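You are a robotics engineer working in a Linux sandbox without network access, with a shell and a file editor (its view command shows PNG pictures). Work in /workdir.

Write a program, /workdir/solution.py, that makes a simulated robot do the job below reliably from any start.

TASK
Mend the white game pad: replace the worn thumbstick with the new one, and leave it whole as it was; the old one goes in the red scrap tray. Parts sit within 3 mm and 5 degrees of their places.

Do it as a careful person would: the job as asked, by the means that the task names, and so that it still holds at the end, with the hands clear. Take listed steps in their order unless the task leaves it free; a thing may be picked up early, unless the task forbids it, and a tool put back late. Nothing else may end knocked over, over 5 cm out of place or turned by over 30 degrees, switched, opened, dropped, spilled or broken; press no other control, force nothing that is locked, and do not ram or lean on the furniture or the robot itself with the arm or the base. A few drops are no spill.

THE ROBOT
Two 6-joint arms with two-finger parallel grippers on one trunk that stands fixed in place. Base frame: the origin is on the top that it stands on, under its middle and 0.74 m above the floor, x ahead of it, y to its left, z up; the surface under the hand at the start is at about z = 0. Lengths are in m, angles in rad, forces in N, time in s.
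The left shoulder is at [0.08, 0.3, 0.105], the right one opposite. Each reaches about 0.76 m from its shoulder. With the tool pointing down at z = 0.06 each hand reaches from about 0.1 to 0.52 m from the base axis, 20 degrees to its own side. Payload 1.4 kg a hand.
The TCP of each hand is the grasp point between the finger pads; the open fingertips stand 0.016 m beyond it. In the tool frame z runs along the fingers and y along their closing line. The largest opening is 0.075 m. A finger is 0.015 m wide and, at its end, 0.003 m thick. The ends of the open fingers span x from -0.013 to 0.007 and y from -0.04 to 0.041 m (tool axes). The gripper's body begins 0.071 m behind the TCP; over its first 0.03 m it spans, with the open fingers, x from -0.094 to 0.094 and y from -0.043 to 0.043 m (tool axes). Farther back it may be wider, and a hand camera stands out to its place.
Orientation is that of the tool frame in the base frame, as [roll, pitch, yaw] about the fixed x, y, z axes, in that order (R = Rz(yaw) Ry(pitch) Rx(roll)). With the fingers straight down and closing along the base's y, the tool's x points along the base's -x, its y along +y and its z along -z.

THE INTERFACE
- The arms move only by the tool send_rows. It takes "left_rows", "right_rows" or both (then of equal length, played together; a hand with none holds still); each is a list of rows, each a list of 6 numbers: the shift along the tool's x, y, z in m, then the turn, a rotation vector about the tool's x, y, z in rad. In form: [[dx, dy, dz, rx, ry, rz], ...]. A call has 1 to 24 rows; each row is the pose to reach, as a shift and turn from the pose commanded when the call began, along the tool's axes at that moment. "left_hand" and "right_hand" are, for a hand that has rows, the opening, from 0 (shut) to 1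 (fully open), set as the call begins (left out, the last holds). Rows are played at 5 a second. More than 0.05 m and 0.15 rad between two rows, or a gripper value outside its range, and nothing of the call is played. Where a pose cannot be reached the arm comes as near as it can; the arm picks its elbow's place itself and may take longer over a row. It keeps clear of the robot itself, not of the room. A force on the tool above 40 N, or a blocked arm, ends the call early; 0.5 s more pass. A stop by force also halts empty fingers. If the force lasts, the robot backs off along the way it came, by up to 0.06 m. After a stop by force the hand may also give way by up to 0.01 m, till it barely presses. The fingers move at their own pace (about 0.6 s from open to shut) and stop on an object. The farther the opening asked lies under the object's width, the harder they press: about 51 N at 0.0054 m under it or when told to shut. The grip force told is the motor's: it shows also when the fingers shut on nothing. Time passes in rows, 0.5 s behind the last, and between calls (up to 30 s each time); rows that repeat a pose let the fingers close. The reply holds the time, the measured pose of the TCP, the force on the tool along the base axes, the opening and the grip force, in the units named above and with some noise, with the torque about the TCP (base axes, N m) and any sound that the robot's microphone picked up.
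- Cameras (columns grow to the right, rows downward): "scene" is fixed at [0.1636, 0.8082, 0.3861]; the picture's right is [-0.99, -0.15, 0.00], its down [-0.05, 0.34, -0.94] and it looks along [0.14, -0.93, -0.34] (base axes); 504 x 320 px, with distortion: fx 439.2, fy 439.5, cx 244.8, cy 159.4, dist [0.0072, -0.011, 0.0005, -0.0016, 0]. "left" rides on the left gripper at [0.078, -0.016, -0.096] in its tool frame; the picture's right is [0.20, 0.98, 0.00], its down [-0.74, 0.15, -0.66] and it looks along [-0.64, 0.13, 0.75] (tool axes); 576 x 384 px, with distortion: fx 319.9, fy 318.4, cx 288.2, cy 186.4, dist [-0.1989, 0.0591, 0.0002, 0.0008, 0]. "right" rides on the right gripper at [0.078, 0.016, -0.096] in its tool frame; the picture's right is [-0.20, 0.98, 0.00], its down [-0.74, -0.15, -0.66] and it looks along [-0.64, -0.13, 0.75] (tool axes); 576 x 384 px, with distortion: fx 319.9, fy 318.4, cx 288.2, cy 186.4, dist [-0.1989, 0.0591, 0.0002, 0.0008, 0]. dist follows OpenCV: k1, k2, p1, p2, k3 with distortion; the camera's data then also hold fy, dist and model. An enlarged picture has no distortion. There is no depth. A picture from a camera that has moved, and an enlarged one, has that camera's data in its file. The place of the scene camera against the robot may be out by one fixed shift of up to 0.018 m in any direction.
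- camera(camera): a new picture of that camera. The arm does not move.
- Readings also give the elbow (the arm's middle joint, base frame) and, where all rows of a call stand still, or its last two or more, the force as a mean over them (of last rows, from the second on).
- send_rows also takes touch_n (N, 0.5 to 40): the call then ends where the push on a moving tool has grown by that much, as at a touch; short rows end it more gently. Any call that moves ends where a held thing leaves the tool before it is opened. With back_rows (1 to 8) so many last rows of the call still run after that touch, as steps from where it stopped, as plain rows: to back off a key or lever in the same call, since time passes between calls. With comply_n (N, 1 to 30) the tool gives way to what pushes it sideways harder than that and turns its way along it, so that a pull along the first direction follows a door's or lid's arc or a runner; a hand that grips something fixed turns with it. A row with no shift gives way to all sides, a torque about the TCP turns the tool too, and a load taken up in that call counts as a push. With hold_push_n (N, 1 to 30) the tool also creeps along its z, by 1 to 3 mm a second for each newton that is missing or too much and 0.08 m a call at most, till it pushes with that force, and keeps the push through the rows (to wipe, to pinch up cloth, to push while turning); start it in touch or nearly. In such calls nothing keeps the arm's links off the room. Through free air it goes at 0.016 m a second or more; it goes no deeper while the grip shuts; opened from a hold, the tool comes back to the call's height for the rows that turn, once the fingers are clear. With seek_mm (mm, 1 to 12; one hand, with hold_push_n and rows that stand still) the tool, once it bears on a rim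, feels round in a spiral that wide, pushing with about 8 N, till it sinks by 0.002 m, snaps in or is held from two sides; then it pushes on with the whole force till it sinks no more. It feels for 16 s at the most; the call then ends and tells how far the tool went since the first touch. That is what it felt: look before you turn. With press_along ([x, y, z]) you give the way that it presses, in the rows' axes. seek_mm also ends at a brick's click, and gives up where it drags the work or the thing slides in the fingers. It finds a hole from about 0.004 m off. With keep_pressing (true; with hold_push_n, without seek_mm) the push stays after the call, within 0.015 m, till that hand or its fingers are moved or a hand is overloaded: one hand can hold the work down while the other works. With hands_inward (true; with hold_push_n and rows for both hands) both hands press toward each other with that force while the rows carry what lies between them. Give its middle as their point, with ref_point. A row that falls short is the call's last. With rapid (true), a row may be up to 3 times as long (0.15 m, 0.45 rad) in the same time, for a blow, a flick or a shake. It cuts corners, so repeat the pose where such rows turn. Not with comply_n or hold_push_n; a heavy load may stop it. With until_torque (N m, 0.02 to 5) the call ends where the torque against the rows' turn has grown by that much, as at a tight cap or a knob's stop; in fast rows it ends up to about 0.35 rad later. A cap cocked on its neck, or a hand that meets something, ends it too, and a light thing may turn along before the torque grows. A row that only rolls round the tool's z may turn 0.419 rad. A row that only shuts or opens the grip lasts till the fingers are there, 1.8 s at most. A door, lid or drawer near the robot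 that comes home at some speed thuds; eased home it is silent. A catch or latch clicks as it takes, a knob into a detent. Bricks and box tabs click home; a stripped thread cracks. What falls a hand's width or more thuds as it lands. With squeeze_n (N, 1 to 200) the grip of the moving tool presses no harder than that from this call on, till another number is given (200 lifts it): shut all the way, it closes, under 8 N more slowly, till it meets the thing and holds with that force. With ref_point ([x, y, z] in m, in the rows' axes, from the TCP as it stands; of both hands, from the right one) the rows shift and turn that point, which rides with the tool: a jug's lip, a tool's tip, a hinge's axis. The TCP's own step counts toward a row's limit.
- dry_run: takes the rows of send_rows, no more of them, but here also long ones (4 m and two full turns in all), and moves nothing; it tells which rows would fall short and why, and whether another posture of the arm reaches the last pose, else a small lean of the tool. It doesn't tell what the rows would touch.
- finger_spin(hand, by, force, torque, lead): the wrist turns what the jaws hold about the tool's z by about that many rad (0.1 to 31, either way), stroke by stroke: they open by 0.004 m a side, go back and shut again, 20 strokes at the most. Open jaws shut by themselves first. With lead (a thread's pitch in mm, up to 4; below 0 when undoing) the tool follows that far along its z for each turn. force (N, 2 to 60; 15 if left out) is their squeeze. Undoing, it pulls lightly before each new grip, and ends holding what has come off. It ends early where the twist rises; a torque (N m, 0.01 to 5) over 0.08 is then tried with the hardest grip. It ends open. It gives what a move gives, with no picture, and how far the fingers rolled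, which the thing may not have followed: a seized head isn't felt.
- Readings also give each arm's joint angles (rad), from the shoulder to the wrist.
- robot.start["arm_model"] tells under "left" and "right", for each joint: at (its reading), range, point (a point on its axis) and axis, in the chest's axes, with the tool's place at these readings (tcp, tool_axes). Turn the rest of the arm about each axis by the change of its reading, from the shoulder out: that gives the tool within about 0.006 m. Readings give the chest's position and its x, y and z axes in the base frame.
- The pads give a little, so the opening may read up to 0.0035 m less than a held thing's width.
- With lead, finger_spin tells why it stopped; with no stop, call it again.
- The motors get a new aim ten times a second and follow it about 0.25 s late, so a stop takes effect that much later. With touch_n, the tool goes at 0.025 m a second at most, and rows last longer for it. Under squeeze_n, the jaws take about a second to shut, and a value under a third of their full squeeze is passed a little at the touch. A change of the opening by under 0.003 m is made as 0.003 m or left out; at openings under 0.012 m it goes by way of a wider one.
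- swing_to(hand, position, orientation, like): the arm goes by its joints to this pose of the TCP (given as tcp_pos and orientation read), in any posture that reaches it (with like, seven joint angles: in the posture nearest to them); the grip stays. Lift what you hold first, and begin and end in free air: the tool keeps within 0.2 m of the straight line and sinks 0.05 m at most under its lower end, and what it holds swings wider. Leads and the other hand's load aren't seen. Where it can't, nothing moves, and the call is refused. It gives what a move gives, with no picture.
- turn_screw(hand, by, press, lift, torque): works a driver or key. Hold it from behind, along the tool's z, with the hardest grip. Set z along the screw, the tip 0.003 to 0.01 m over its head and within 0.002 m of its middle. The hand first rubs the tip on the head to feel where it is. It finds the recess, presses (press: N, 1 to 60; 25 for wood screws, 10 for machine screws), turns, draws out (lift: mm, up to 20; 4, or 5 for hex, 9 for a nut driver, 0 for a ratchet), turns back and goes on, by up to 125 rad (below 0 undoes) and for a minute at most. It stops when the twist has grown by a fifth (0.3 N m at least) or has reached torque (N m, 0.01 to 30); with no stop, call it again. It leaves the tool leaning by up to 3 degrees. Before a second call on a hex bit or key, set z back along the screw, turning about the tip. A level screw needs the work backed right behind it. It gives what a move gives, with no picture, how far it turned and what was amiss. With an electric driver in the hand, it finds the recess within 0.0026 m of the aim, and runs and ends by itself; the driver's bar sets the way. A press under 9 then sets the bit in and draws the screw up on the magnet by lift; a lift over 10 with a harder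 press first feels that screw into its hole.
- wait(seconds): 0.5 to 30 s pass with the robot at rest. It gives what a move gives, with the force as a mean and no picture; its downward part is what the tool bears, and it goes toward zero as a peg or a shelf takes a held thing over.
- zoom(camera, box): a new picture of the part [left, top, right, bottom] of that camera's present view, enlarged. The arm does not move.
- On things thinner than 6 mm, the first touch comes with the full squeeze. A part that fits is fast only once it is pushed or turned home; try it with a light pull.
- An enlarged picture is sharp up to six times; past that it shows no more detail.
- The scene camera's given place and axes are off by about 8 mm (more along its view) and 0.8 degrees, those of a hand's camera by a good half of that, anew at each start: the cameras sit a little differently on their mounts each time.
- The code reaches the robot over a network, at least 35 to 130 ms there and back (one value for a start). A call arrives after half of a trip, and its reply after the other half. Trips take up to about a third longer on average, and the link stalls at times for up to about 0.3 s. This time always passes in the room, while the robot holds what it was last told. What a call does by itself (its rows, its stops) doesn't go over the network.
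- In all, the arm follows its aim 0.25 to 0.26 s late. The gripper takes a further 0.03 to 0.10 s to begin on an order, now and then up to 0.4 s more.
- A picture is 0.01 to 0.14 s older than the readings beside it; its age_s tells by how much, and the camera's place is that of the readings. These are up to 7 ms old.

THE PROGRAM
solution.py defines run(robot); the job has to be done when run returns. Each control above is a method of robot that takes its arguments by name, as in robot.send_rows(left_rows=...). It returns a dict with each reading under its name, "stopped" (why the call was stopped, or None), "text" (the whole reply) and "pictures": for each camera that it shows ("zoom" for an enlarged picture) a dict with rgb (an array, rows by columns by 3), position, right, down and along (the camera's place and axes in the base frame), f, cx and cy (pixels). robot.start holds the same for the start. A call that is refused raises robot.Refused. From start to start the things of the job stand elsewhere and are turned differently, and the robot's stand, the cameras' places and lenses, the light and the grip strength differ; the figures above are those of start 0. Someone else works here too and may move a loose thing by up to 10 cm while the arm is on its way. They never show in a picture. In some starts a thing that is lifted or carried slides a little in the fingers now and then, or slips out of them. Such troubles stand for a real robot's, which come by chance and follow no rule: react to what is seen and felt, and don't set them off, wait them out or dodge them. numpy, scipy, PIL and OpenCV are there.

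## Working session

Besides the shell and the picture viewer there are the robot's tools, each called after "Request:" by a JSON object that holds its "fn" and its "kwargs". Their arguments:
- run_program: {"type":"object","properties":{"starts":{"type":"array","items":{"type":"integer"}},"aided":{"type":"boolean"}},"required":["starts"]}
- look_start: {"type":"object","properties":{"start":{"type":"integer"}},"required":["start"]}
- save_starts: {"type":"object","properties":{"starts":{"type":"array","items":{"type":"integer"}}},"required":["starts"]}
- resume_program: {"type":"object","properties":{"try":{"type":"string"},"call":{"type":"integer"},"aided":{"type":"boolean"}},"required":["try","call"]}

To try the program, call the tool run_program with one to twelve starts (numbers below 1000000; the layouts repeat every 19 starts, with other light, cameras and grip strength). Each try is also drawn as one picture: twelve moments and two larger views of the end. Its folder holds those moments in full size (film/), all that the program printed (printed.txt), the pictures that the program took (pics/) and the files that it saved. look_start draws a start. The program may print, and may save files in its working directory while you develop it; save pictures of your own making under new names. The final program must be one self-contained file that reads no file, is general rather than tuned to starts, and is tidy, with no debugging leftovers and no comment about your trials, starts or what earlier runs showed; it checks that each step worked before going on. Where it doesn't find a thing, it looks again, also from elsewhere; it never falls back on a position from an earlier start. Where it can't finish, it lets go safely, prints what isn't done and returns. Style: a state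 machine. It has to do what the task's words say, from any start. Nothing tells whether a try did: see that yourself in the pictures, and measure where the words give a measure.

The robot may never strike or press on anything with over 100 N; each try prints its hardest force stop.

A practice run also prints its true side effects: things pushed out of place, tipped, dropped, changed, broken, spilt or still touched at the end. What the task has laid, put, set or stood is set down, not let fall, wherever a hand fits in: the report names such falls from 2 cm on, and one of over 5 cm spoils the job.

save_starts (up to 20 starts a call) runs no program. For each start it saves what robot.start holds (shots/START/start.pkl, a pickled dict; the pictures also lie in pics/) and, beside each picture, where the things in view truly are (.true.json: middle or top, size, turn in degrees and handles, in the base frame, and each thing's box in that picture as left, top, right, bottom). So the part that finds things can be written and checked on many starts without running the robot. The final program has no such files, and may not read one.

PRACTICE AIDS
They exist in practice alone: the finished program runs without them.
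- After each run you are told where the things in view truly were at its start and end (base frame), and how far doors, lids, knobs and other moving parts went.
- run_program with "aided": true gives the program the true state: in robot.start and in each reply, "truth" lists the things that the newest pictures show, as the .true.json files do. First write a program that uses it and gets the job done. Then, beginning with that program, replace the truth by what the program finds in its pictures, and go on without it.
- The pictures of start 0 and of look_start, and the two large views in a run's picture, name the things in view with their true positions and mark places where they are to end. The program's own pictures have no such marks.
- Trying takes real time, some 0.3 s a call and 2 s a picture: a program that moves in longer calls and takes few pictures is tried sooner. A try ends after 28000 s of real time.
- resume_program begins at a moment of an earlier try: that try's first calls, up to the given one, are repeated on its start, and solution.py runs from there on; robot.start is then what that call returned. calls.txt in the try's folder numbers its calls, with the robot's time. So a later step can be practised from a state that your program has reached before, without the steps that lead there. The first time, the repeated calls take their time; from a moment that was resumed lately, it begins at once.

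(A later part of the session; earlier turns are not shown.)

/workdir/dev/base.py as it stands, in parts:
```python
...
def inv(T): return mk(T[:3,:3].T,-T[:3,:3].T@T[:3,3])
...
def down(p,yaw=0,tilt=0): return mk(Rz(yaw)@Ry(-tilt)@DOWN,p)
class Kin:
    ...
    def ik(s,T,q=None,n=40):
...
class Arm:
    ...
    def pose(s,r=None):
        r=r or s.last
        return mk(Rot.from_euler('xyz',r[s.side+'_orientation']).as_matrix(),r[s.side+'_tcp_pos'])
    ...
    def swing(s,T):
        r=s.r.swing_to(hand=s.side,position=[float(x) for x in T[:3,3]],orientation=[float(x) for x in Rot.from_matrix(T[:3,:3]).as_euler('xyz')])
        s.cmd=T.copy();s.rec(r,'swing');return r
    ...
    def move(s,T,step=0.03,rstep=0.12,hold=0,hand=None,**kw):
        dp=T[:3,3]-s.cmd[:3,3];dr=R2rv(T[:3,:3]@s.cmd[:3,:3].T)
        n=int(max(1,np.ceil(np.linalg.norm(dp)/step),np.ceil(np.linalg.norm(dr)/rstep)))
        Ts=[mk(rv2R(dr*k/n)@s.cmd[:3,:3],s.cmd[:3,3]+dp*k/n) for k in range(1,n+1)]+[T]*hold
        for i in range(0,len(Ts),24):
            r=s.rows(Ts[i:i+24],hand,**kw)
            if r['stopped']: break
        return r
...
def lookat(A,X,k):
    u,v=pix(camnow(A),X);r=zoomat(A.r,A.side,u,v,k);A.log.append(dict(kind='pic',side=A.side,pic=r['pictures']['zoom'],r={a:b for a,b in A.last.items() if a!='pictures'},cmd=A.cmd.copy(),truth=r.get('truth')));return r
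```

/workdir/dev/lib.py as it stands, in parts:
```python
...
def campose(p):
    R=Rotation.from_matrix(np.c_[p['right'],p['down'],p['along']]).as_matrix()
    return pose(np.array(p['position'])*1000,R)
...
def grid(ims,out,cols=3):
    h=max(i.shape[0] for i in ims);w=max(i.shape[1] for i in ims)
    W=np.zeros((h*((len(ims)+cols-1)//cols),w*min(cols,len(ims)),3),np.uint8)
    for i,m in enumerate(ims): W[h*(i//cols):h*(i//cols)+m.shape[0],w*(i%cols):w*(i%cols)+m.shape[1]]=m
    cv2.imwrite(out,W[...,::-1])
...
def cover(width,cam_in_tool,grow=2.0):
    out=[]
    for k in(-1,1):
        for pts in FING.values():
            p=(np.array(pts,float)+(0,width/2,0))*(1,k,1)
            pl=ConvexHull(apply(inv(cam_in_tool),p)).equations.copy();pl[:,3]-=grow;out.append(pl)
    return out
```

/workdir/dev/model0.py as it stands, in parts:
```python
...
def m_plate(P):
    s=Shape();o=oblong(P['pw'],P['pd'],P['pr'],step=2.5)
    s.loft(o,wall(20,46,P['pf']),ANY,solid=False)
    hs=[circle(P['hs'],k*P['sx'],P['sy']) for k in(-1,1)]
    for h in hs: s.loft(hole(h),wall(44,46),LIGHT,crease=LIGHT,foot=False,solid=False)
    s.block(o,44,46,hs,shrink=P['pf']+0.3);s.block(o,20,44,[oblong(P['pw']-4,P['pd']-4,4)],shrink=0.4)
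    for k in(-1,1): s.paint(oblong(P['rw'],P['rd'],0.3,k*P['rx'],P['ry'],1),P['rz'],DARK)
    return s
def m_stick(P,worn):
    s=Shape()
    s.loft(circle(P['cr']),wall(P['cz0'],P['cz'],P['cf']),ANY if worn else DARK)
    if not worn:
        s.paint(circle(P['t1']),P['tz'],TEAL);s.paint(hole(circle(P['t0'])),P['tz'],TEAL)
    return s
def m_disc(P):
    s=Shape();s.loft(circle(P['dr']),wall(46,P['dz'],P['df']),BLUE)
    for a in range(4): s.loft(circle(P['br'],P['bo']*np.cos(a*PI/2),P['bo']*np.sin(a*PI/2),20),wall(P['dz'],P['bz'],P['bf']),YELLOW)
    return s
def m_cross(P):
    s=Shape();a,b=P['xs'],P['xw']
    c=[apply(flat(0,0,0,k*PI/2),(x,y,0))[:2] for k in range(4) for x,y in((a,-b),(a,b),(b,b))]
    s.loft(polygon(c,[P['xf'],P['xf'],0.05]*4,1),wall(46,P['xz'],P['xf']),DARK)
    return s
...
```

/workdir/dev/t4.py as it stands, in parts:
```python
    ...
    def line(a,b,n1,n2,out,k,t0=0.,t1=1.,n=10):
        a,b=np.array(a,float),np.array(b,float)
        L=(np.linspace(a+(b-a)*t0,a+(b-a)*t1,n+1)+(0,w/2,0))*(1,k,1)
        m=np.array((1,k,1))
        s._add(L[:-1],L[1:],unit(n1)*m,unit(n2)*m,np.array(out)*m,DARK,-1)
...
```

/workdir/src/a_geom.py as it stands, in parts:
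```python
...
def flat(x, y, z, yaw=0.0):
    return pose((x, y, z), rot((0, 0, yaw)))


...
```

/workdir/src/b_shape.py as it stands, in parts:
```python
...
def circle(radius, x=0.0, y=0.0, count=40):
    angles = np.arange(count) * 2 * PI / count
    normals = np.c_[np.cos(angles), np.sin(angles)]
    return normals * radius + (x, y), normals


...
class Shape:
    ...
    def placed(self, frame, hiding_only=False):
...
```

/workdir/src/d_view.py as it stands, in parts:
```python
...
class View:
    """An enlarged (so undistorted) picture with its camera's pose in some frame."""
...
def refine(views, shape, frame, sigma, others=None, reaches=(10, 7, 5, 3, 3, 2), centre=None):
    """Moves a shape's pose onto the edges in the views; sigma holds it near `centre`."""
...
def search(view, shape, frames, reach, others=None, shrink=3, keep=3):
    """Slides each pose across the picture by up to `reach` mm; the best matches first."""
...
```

View /workdir/dev/m.png

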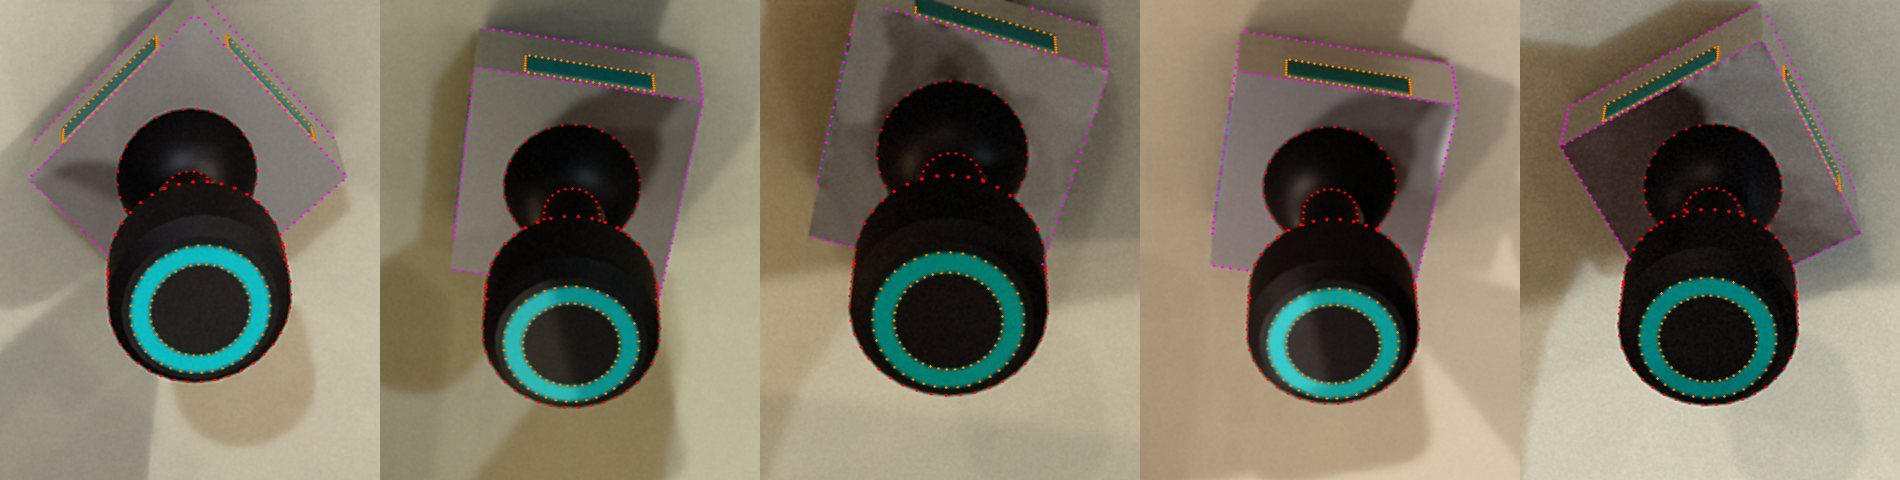

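```bash
cd /workdir
cat > dev/e5.py <<'EOF'
def run(robot):
    log=[];L=Arm(robot,'left',log)
    rng=np.random.default_rng(1)
    T=down([0.36,0.15,0.10],-1.3)
    L.swing(T);L.move(T,hold=3)
    q0,_=L.kin.ik(T,L.q());out=[]
    amp=np.array([16,36,34,36,28,26])/1000
    qm=lambda:L.kin.ik(L.pose(),L.q())[0]
    for i in range(240):
        q=qm()
        sg=np.where(rng.random(6)<0.5+np.clip((q0-q)/0.06,-.45,.45),1,-1)
        u=sg*amp*rng.uniform(0.35,1,6)
        mode=i//80
        F=L.kin.fk
        rows=[[F(q+u)]*2,[F(q+u),F(q+u),F(q)],[F(q+u),F(q)]][mode]
        L.rows(rows)
        out.append((mode,q,u,qm(),L.q(),L.F(),L.last['left_torque'],L.pose(),L.last['time']))
    pickle.dump(out,open('id.pkl','wb'))
EOF
cat dev/base.py dev/e5.py > solution.py
```

```text
(no output)
```

Request:
{"fn": "run_program", "kwargs": {"starts": [2]}}

```text
start 2: the program ran to its end; ended at 254 s after 242 calls; force stops 0; side effects: none; picture: runs/010_start2/film.png
truly, at the start (base frame, m): game pad body middle [0.354, 0.169, 0.029], turned -81.0 degrees; thumbstick middle [0.225, -0.095, 0.027], turned -90.0 degrees; thumbstick middle [0.373, 0.146, 0.041], turned -81.0 degrees; stick bracket middle [0.374, 0.172, 0.029], turned -81.0 degrees; face plate middle [0.376, 0.172, 0.033], turned -81.0 degrees; direction cross middle [0.377, 0.224, 0.051], turned -81.0 degrees; button disc middle [0.393, 0.123, 0.052], turned -81.0 degrees; worn thumbstick middle [0.365, 0.197, 0.041], turned -81.0 degrees; red scrap tray middle [0.305, -0.19, 0.019], turned -90.0 degrees; beige work mat middle [0.305, 0.065, 0.003], turned -90.0 degrees; white usb plug middle [0.386, 0.55, 0.006], turned -180.0 degrees; white usb plug middle [0.424, 0.55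, 0.006], turned 180.0 degrees; black video plug middle [0.349, 0.55, 0.006], turned 180.0 degrees; blue usb plug middle [0.461, 0.55, 0.006], turned -180.0 degrees; blue usb plug middle [0.499, 0.55, 0.006], turned 180.0 degrees; game pad leaflet middle [0.619, -0.033, 0.133], turned -83.0 degrees
truly, at the end (base frame, m): game pad body middle [0.354, 0.169, 0.029], turned -81.0 degrees; thumbstick middle [0.225, -0.095, 0.027], turned -90.0 degrees; thumbstick middle [0.373, 0.146, 0.041], turned -81.0 degrees; stick bracket middle [0.374, 0.172, 0.029], turned -81.0 degrees; face plate middle [0.376, 0.172, 0.033], turned -81.0 degrees; direction cross middle [0.377, 0.224, 0.051], turned -81.0 degrees; button disc middle [0.393, 0.123, 0.052], turned -81.0 degrees; worn thumbstick middle [0.365, 0.197, 0.041], turned -81.0 degrees; beige work mat middle [0.305, 0.065, 0.003], turned -90.0 degrees; red scrap tray middle [0.305, -0.19, 0.019], turned -90.0 degrees; game pad leaflet middle [0.619, -0.033, 0.133], turned -83.0 degrees; black video plug middle [0.349, 0.55, 0.006], turned 180.0 degrees; white usb plug middle [0.386, 0.55, 0.006], turned -180.0 degrees; white usb plug middle [0.424, 0.55, 0.006], turned 180.0 degrees; blue usb plug middle [0.461, 0.55, 0.006], turned -180.0 degrees; blue usb plug middle [0.499, 0.55, 0.006], turned 180.0 degrees
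```

```bash
cd /workdir; cat > dev/plot.py <<'EOF'
import numpy as np,cv2
def scatter(series,xr,yr,w=300,h=260,title='',line=False):
    im=np.full((h,w,3),255,np.uint8)
    X=lambda x:int((x-xr[0])/(xr[1]-xr[0])*(w-1));Y=lambda y:int(h-1-(y-yr[0])/(yr[1]-yr[0])*(h-1))
    st=lambda r:10**np.floor(np.log10((r[1]-r[0])/2.5))
    for g in np.arange(np.ceil(xr[0]/st(xr))*st(xr),xr[1],st(xr)): cv2.line(im,(X(g),0),(X(g),h),(150,)*3 if abs(g)<1e-9 else (225,)*3)
    for g in np.arange(np.ceil(yr[0]/st(yr))*st(yr),yr[1],st(yr)): cv2.line(im,(0,Y(g)),(w,Y(g)),(150,)*3 if abs(g)<1e-9 else (225,)*3)
    C=[(220,0,0),(0,150,0),(0,0,255),(200,0,200),(0,170,170),(0,0,0)]
    for k,(x,y) in enumerate(series):
        P=[(X(a),Y(b)) for a,b in zip(x,y)]
        for p in P: cv2.circle(im,p,2,C[k%6],-1)
        if line: cv2.polylines(im,[np.array(P,np.int32)],False,C[k%6])
    cv2.putText(im,title+f' grid {st(xr):g}/{st(yr):g}',(4,14),0,0.45,(0,0,0));cv2.rectangle(im,(0,0),(w-1,h-1),(0,0,0))
    return im
EOF
cat > dev/t7.py <<'EOF'
exec(open('dev/lib.py').read());exec(open('dev/plot.py').read())
o=pickle.load(open('runs/010_start2/id.pkl','rb'))
ims=[]
for j in range(6):
    ims.append(scatter([([1000*e[2][j] for e in o if e[0]==m],[1000*(e[3][j]-e[1][j]) for e in o if e[0]==m]) for m in range(3)],(-40,40),(-22,22),500,330,f'j{j+1}'))
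grid(ims,'dev/m.png',3)
d=np.array([e[3]-e[4] for e in o])*1000;print(d.mean(0),d.std(0))
EOF
python3 dev/t7.py
```

```text
[-0.059 -0.034  0.284 -0.258  0.017  0.047] [0.727 0.899 1.182 1.054 0.856 0.877]
```

View /workdir/dev/m.png

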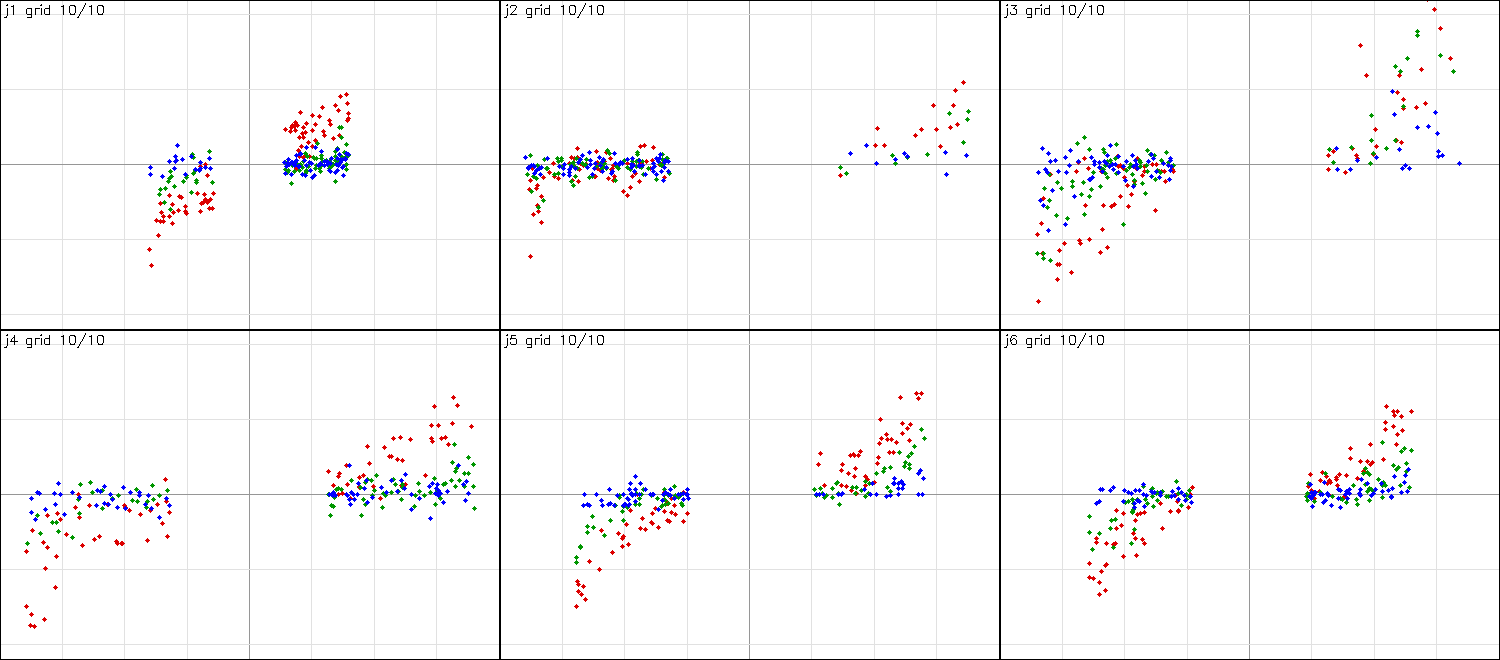

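```bash
cd /workdir; cat > dev/e5.py <<'EOF'
def run(robot):
    log=[];L=Arm(robot,'left',log)
    rng=np.random.default_rng(1)
    c=np.array([0.376,0.172,0.04])
    T=down([0.385,0.16,0.11],0.1)
    L.swing(T);L.move(T,hold=3)
    q0,_=L.kin.ik(T,L.q());out=[]
    amp=np.array([22,48,40,42,34,30])/1000
    qm=lambda:L.kin.ik(L.pose(),L.q())[0]
    F=L.kin.fk
    def rec(mode,qc):
        r=lookat(L,c,2)
        out.append(dict(mode=mode,qc=qc,q=qm(),qj=L.q(),F=L.F(),tq=L.last['left_torque'],pose=L.pose(),pic=r['pictures']['zoom']))
    rec(-1,q0)
    for i in range(130):
        q=qm()
        if i<70:
            sg=np.where(rng.random(6)<0.5+np.clip((q0-q)/0.06,-.45,.45),1,-1)
            u=sg*amp*rng.uniform(0.0,1,6)
            L.rows([F(q+u)]*3);rec(0,q+u)
        else:
            k=(i-70)
            qc=q0+amp*1.5*(np.abs(((k+12)/48)%1-0.5)*4-1)*np.array([1,-1,1,1,-1,1])
            L.rows([F(qc)]*2);rec(1,qc)
    pickle.dump(out,open('id.pkl','wb'))
EOF
cat dev/base.py dev/e5.py > solution.py
```

```text
(no output)
```

Request:
{"fn": "run_program", "kwargs": {"starts": [2], "aided": true}}

```text
start 2: the program ran to its end; ended at 150 s after 263 calls; force stops 0; side effects: none; picture: runs/011_start2/film.png
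truly, at the start (base frame, m): game pad body middle [0.354, 0.169, 0.029], turned -81.0 degrees; thumbstick middle [0.225, -0.095, 0.027], turned -90.0 degrees; thumbstick middle [0.373, 0.146, 0.041], turned -81.0 degrees; stick bracket middle [0.374, 0.172, 0.029], turned -81.0 degrees; face plate middle [0.376, 0.172, 0.033], turned -81.0 degrees; direction cross middle [0.377, 0.224, 0.051], turned -81.0 degrees; button disc middle [0.393, 0.123, 0.052], turned -81.0 degrees; worn thumbstick middle [0.365, 0.197, 0.041], turned -81.0 degrees; red scrap tray middle [0.305, -0.19, 0.019], turned -90.0 degrees; beige work mat middle [0.305, 0.065, 0.003], turned -90.0 degrees; white usb plug middle [0.386, 0.55, 0.006], turned -180.0 degrees; white usb plug middle [0.424, 0.55, 0.006], turned 180.0 degrees; black video plug middle [0.349, 0.55, 0.006], turned 180.0 degrees; blue usb plug middle [0.461, 0.55, 0.006], turned -180.0 degrees; blue usb plug middle [0.499, 0.55, 0.006], turned 180.0 degrees; game pad leaflet middle [0.619, -0.033, 0.133], turned -83.0 degrees
truly, at the end (base frame, m): game pad body middle [0.354, 0.169, 0.029], turned -81.0 degrees; thumbstick middle [0.225, -0.095, 0.027], turned -90.0 degrees; thumbstick middle [0.373, 0.146, 0.041], turned -81.0 degrees; stick bracket middle [0.374, 0.172, 0.029], turned -81.0 degrees; face plate middle [0.376, 0.172, 0.033], turned -81.0 degrees; direction cross middle [0.377, 0.224, 0.051], turned -81.0 degrees; button disc middle [0.393, 0.123, 0.052], turned -81.0 degrees; worn thumbstick middle [0.365, 0.197, 0.041], turned -81.0 degrees; beige work mat middle [0.305, 0.065, 0.003], turned -90.0 degrees; red scrap tray middle [0.305, -0.19, 0.019], turned -90.0 degrees; game pad leaflet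 middle [0.619, -0.033, 0.133], turned -83.0 degrees; white usb plug middle [0.424, 0.55, 0.006], turned 180.0 degrees; white usb plug middle [0.386, 0.55, 0.006], turned -180.0 degrees; black video plug middle [0.349, 0.55, 0.006], turned 180.0 degrees; blue usb plug middle [0.461, 0.55, 0.006], turned -180.0 degrees; blue usb plug middle [0.499, 0.55, 0.006], turned 180.0 degrees
```

```bash
cd /workdir; cat > dev/t8.py <<'EOF'
exec(open('dev/lib.py').read());exec(open('dev/plot.py').read());exec(open('dev/model0.py').read())
B={};exec(open('dev/base.py').read(),B)
K=B['Kin'](pickle.load(open('shots/2/start.pkl','rb'))['arm_model']['left'])
o=pickle.load(open('runs/011_start2/id.pkl','rb'));P=pickle.load(open('dev/P1.pkl','rb'))
S=m_plate(P)+m_stick(P,1).placed(flat(-P['sx'],P['sy'],0))+m_stick(P,0).placed(flat(P['sx'],P['sy'],0))+m_disc(P).placed(flat(P['px'],P['py'],0))+m_cross(P).placed(flat(-P['px'],P['py'],0))
F=flat(376,172,0,-81*DEG);fr=F
for i,e in enumerate(o):
    T=e['pose'].copy();T[:3,3]*=1000;C=campose(e['pic']);ct=inv(T)@C
    if i==0: ct0=ct
    v=View(e['pic'],C,cover(75,ct,5))
    fr=search(v,S,[fr],25 if i==0 else 6)[0]
    f=refine([v],S,fr,[10,10,10,.1,.1,.1],reaches=(10,7,5,3,3,2,2));fr=f.frame
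    Tt=F@inv(fr)@C@inv(ct0);e['true']=Tt.copy();Tt[:3,3]/=1000
    e['qt']=K.ik(Tt,e['q'])[0];e['score']=f.score;del e['pic']
pickle.dump(o,open('dev/id2.pkl','wb'))
EOF
python3 dev/t8.py; cat > dev/t9.py <<'EOF'
exec(open('dev/lib.py').read());exec(open('dev/plot.py').read())
o=pickle.load(open('dev/id2.pkl','rb'))
g=lambda k:np.array([e[k] for e in o])*1000
qc,q,qt=g('qc'),g('q'),g('qt');m=np.array([e['mode'] for e in o]);print(min(e['score'] for e in o),(qt-q).mean(0),(qt-q).std(0))
off=(qt-q).mean(0);qt=qt-off;ims=[];q0=qc[0]
for j in range(6): ims.append(scatter([(qc[m==1,j]-q0[j],q[m==1,j]-q0[j]),(qc[m==1,j]-q0[j],qt[m==1,j]-q0[j])],(-75,75),(-60,60),320,300,f'j{j+1} cmd->read,true',True))
for j in range(6): ims.append(scatter([((qc-q)[m==k,j],(q-qt)[m==k,j]) for k in(0,1)],(-45,45),(-12,12),320,300,f'j{j+1} cmd-read->read-true'))
for j in range(6): ims.append(scatter([((qc[1:]-qt[:-1])[m[1:]==k,j],np.diff(qt,axis=0)[m[1:]==k,j]) for k in(0,1)],(-55,55),(-25,25),320,300,f'j{j+1} cmd-true0->dtrue'))
grid(ims,'dev/m.png',6)
EOF
python3 dev/t9.py
```

```text
0.7538389361822512 [ 47.312 -35.219  27.546 -14.555  68.552  58.585] [2.693 2.786 4.455 3.064 2.6   1.454]
```

View /workdir/dev/m.png

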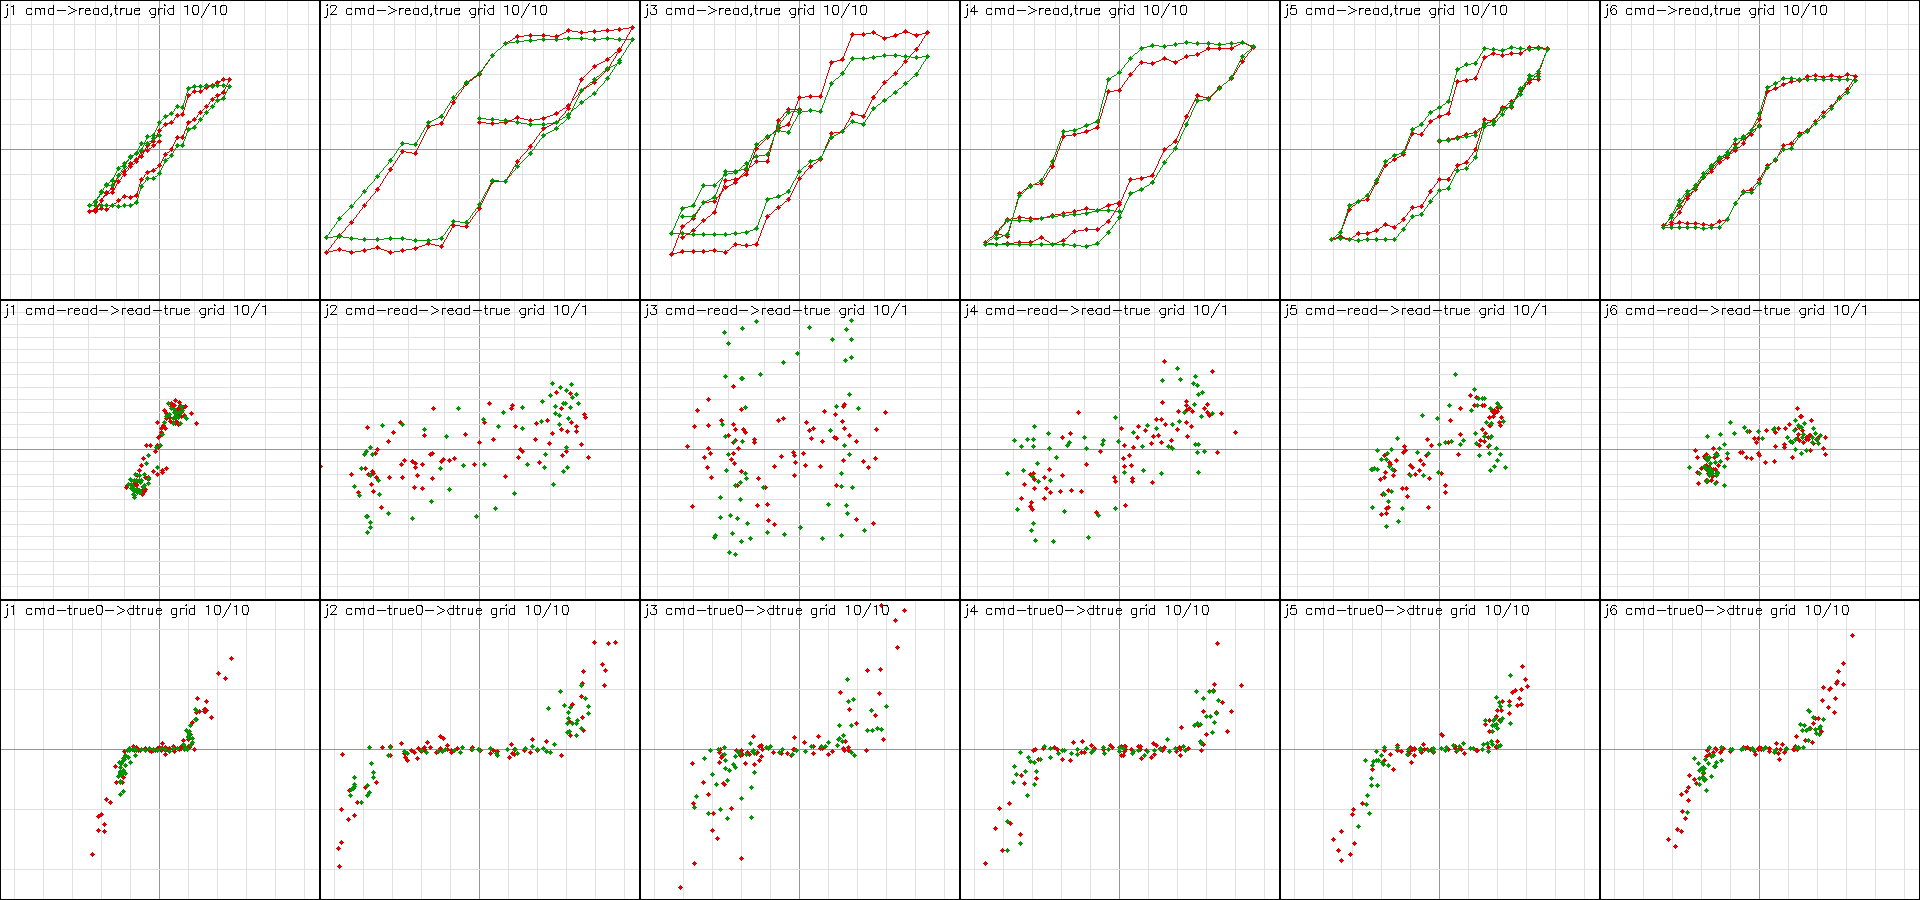

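```bash
cd /workdir && ls -la . src dev runs | head -100 && cat src/a_geom.py src/b_shape.py
```

```text
.:
total 44
drwxr-xr-x  8 agent agent 4096 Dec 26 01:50 .
drwxr-xr-x 22 root  root  4096 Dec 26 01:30 ..
drwxr-xr-x  2 agent agent 4096 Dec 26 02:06 dev
drwxr-xr-x  2 agent agent 4096 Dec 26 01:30 pics
drwxr-xr-x 17 agent agent 4096 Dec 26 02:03 runs
drwxr-xr-x 21 agent agent 4096 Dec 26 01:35 shots
-rw-r--r--  1 agent agent 5823 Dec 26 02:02 solution.py
drwxr-xr-x  2 agent agent 4096 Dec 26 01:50 src
drwxr-xr-x  3 agent agent 4096 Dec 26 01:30 start0

dev:
total 12332
drwxr-xr-x 2 agent agent    4096 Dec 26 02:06 .
drwxr-xr-x 8 agent agent    4096 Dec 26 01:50 ..
-rw-r--r-- 1 agent agent    1195 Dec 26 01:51 P1.pkl
-rw-r--r-- 1 agent agent     994 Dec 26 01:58 PF.pkl
-rw-r--r-- 1 agent agent    4893 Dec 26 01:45 base.py
-rw-r--r-- 1 agent agent     520 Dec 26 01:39 e1.py
-rw-r--r-- 1 agent agent     954 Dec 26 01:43 e2.py
-rw-r--r-- 1 agent agent    1006 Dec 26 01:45 e3.py
-rw-r--r-- 1 agent agent     582 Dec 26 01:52 e4.py
-rw-r--r-- 1 agent agent     930 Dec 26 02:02 e5.py
-rw-r--r-- 1 agent agent  100038 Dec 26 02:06 id2.pkl
-rw-r--r-- 1 agent agent    3660 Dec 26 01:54 lib.py
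-rw-r--r-- 1 agent agent  306077 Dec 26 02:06 m.png
-rw-r--r-- 1 agent agent    2063 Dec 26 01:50 model0.py
-rw-r--r-- 1 agent agent     818 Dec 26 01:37 mont.py
-rw-r--r-- 1 agent agent     954 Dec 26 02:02 plot.py
-rw-r--r-- 1 agent agent 2287229 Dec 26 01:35 scenes0.png
-rw-r--r-- 1 agent agent 2519924 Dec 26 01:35 scenes1.png
-rw-r--r-- 1 agent agent     799 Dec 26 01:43 t1.py
-rw-r--r-- 1 agent agent     671 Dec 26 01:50 t2.py
-rw-r--r-- 1 agent agent     825 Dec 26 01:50 t3.py
-rw-r--r-- 1 agent agent    2322 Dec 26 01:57 t4.py
-rw-r--r-- 1 agent agent    1636 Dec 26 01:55 t5.py
-rw-r--r-- 1 agent agent    2204 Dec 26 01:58 t6.py
-rw-r--r-- 1 agent agent     399 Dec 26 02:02 t7.py
-rw-r--r-- 1 agent agent     970 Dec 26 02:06 t8.py
-rw-r--r-- 1 agent agent     831 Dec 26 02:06 t9.py
-rw-r--r-- 1 agent agent 7305012 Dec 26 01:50 views8.pkl

runs:
total 68
drwxr-xr-x 17 agent agent 4096 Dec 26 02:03 .
drwxr-xr-x  8 agent agent 4096 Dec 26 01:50 ..
drwxr-xr-x  3 agent agent 4096 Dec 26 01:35 002_start1
drwxr-xr-x  4 agent agent 4096 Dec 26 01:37 003_start8
drwxr-xr-x  4 agent agent 4096 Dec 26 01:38 004_start8
drwxr-xr-x  4 agent agent 4096 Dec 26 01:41 005_start0
drwxr-xr-x  4 agent agent 4096 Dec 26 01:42 006_start6
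drwxr-xr-x  4 agent agent 4096 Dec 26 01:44 007_start0
drwxr-xr-x  4 agent agent 4096 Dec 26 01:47 008_start2
drwxr-xr-x  4 agent agent 4096 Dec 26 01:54 009_start0
drwxr-xr-x  4 agent agent 4096 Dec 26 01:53 009_start1
drwxr-xr-x  4 agent agent 4096 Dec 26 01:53 009_start14
drwxr-xr-x  4 agent agent 4096 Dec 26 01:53 009_start16
drwxr-xr-x  4 agent agent 4096 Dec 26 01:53 009_start7
drwxr-xr-x  4 agent agent 4096 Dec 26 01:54 009_start9
drwxr-xr-x  4 agent agent 4096 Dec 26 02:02 010_start2
drwxr-xr-x  4 agent agent 4096 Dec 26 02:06 011_start2

src:
total 32
drwxr-xr-x 2 agent agent 4096 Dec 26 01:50 .
drwxr-xr-x 8 agent agent 4096 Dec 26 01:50 ..
-rw-r--r-- 1 agent agent 1587 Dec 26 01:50 a_geom.py
-rw-r--r-- 1 agent agent 7538 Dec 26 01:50 b_shape.py
-rw-r--r-- 1 agent agent 9397 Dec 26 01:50 d_view.py
import cv2
import numpy as np
from scipy.spatial import ConvexHull
from scipy.spatial.transform import Rotation

# --------------------------------------------------------------------------
# Geometry.  Lengths are in mm, angles in rad, poses are 4 x 4 matrices.
# --------------------------------------------------------------------------
PI = np.pi
DEG = PI / 180


def rot(vector):
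    return cv2.Rodrigues(np.asarray(vector, float))[0]


def rotvec(matrix):
    return Rotation.from_matrix(matrix[:3, :3]).as_rotvec()


def pose(position=(0, 0, 0), rotation=None):
    result = np.eye(4)
    result[:3, 3] = position
    if rotation is not None:
        result[:3, :3] = rotation
    return result


def flat(x, y, z, yaw=0.0):
    return pose((x, y, z), rot((0, 0, yaw)))


def inv(frame):
    return pose(-frame[:3, :3].T @ frame[:3, 3], frame[:3, :3].T)


def apply(frame, points):
    return np.asarray(points, float) @ frame[:3, :3].T + frame[:3, 3]


def twist(frame):
    return np.r_[frame[:3, 3], rotvec(frame)]


def from_twist(values):
    return pose(values[:3], rot(values[3:6]))


def shifted(frame, shift):
    return pose(frame[:3, 3] + shift, frame[:3, :3])


def unit(vectors):
    vectors = np.asarray(vectors, float)
    return vectors / np.maximum(np.linalg.norm(vectors, axis=-1, keepdims=True), 1e-9)


def wrap(angle, period=2 * PI):
    return (angle + period / 2) % period - period / 2


def yaw_of(frame):
    return np.arctan2(frame[1, 0] - frame[0, 1], frame[0, 0] + frame[1, 1])


def tilt_of(frame):
    return np.arccos(np.clip(frame[2, 2], -1, 1))


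# --------------------------------------------------------------------------
# Edge models: outlines are lofted into solids whose contours can be drawn
# for any point of view.
# --------------------------------------------------------------------------
ANY, DARK, LIGHT, TEAL, YELLOW, BLUE, ORANGE, GREEN, RED = range(9)


def circle(radius, x=0.0, y=0.0, count=40):
    angles = np.arange(count) * 2 * PI / count
    normals = np.c_[np.cos(angles), np.sin(angles)]
    return normals * radius + (x, y), normals


def polygon(corners, radii, step=1.5):
    """Points and outward normals of a counter-clockwise polygon with round corners."""
    corners = np.asarray(corners, float)
    arcs = []
    for i, radius in enumerate(np.broadcast_to(radii, len(corners))):
        before = unit(corners[i] - corners[i - 1])
        after = unit(corners[(i + 1) % len(corners)] - corners[i])
        turn = np.arctan2(before[0] * after[1] - before[1] * after[0], before @ after)
        count = int(abs(turn) / 0.25) + 2
        angles = np.arctan2(-before[0], before[1]) + np.linspace(0, turn, count)
        normals = np.c_[np.cos(angles), np.sin(angles)]
        first = corners[i] - before * radius * np.tan(abs(turn) / 2)
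        arcs.append((first + np.sign(turn) * radius * (normals - normals[0]), normals))
    points, normals = [], []
    for (arc, arc_normals), (following, _) in zip(arcs, arcs[1:] + arcs[:1]):
        count = int(np.linalg.norm(following[0] - arc[-1]) / step + 0.37) + 2
        side = np.linspace(arc[-1], following[0], count)[1:-1]
        points += [arc, side]
        normals += [arc_normals, np.tile(arc_normals[-1], (len(side), 1))]
    return np.vstack(points), np.vstack(normals)


def oblong(width, depth, radius=0.05, x=0.0, y=0.0, step=1.5):
    corners = np.array([(1, -1), (1, 1), (-1, 1), (-1, -1)]) * (width / 2, depth / 2)
    return polygon(corners + (x, y), radius, step)


def hole(outline):
    return outline[0][::-1], -outline[1][::-1]


def wall(low, high, top=0.0, bottom=0.0):
    """Profile (inset, height) of an upright wall with rounded ends."""
    quarter = np.linspace(0, PI / 2, 6)
    start = [(bottom * (1 - np.sin(a)), low + bottom * (1 - np.cos(a))) for a in quarter]
    end = [(top * (1 - np.cos(a)), high - top * (1 - np.sin(a))) for a in quarter]
    return (start if bottom else start[:1]) + (end if top else end[:1])


class Shape:
    """Candidate contour pieces of a rigid thing, and the blocks that hide what is behind."""

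    # Columns of `edges`: middle, direction, both face normals, outward direction,
    # length, look as an outline, look as a crease (-1: none).
    def __init__(self):
        self.edges = np.zeros((0, 18))
        self.blocks = []

    def _add(self, start, end, first, second, out, look, crease):
        start, end, first, second, out = (
            np.reshape(a, (-1, 3)) for a in np.broadcast_arrays(start, end, first, second, out))
        length = np.linalg.norm(end - start, axis=1)
        rows = np.c_[(start + end) / 2, unit(end - start), first, second, unit(out), length,
                     np.full(len(start), look), np.full(len(start), crease)]
        self.edges = np.vstack([self.edges, rows[length > 0.25]])

    def loft(self, outline, profile, look, crease=-1, foot=True, solid=True):
        points, normals = outline
        profile = np.asarray(profile, float)
        grid = np.array([np.c_[points - normals * inset, np.full(len(points), z)]
                         for inset, z in profile])
        sides = unit(normals + np.roll(normals, -1, 0))
        slopes = unit(np.vstack([(-1, 0), np.diff(profile, axis=0), (1, 0)]))
        faces = np.array([np.c_[sides * rise, np.full(len(sides), run)] for run, rise in slopes])
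        for j, ring in enumerate(grid):
            sharp = slopes[j] @ slopes[j + 1] < 0.85
            kind = (look if j == 0 and foot else crease if j else -1) if sharp else -1
            self._add(ring, np.roll(ring, -1, 0), faces[j], faces[j + 1],
                      faces[j] + faces[j + 1], look, kind)
            if j:
                previous = np.roll(faces[j], 1, 0)
                bent = np.sum(previous * faces[j], 1) < 0.99999
                count = int(np.linalg.norm(profile[j] - profile[j - 1]) / 1.5 + 0.37) + 2
                line = np.linspace(grid[j - 1][bent], ring[bent], count)
                self._add(line[:-1], line[1:], previous[bent], faces[j][bent],
                          previous[bent] + faces[j][bent], look, -1)
        if solid:
            self.block(outline, profile[0, 1], profile[-1, 1], shrink=0.3 + 0.5 * profile[-1, 0])

    def paint(self, outline, z, look, frame=np.eye(4)):
        """An edge between two colours on a flat face."""
        points, normals = outline
        ring = apply(frame, np.c_[points, np.full(len(points), z)])
        out = np.c_[normals + np.roll(normals, -1, 0), np.zeros(len(points))] @ frame[:3, :3].T
        self._add(ring, np.roll(ring, -1, 0), frame[:3, 2], frame[:3, 2], out, look, look)

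    def block(self, outline, low, high, holes=(), shrink=0.3):
        points = outline[0] - outline[1] * shrink
        corner, far = points.min(0) - 0.5, points.max(0) + 0.5
        mask = np.zeros(np.ceil((far - corner) * 5).astype(int)[::-1] + 1, np.uint8)
        for ring, value in [(points, 1)] + [(h[0] + h[1] * 0.3, 0) for h in holes]:
            cv2.fillPoly(mask, [np.round((ring - corner) * 5).astype(np.int32)], value)
        self.blocks.append((np.eye(4), np.r_[corner, low + 0.15], np.r_[far, high - 0.15], mask))

    def placed(self, frame, hiding_only=False):
        result = Shape()
        if not hiding_only:
            result.edges = self.edges.copy()
            result.edges[:, :3] = apply(frame, self.edges[:, :3])
            for k in (3, 6, 9, 12):
                result.edges[:, k:k + 3] = self.edges[:, k:k + 3] @ frame[:3, :3].T
        result.blocks = [(b[0] @ inv(frame),) + b[1:] for b in self.blocks]
        return result

    def __add__(self, other):
        result = Shape()
        result.edges = np.vstack([self.edges, other.edges])
        result.blocks = self.blocks + other.blocks
        return result

    def hides(self, points, eye):
        """Which of the points cannot be seen from the eye."""
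        hidden = np.zeros(len(points), bool)
        for into, low, high, mask in self.blocks:
            start = apply(into, points)
            way = apply(into, eye) - start
            way[np.abs(way) < 1e-9] = 1e-9
            a, b = (low - start) / way, (high - start) / way
            enter, leave = np.minimum(a, b).max(1).clip(0), np.maximum(a, b).min(1).clip(None, 1)
            hit = np.flatnonzero((leave > enter) & ~hidden)
            along = np.linspace(enter[hit], leave[hit], 14)[..., None]
            cells = np.round((start[hit, :2] + along * way[hit, :2] - low[:2]) * 5).astype(int)
            hidden[hit] = mask[cells[..., 1], cells[..., 0]].any(0)
        return hidden

    def contour(self, eye):
        """Indices and looks of the pieces that show as edges from the eye."""
        ray = unit(eye - self.edges[:, :3])
        first, second = (np.sum(ray * self.edges[:, k:k + 3], 1) for k in (6, 9))
        outline = (first > 0) != (second > 0)
        crease = (np.minimum(first, second) > 0.06) & (self.edges[:, 17] >= 0)
        index = np.flatnonzero(outline | crease)
        index = index[~self.hides(self.edges[index, :3], eye)]
        return index, np.where(outline, self.edges[:, 16], self.edges[:, 17])[index].astype(int)
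```

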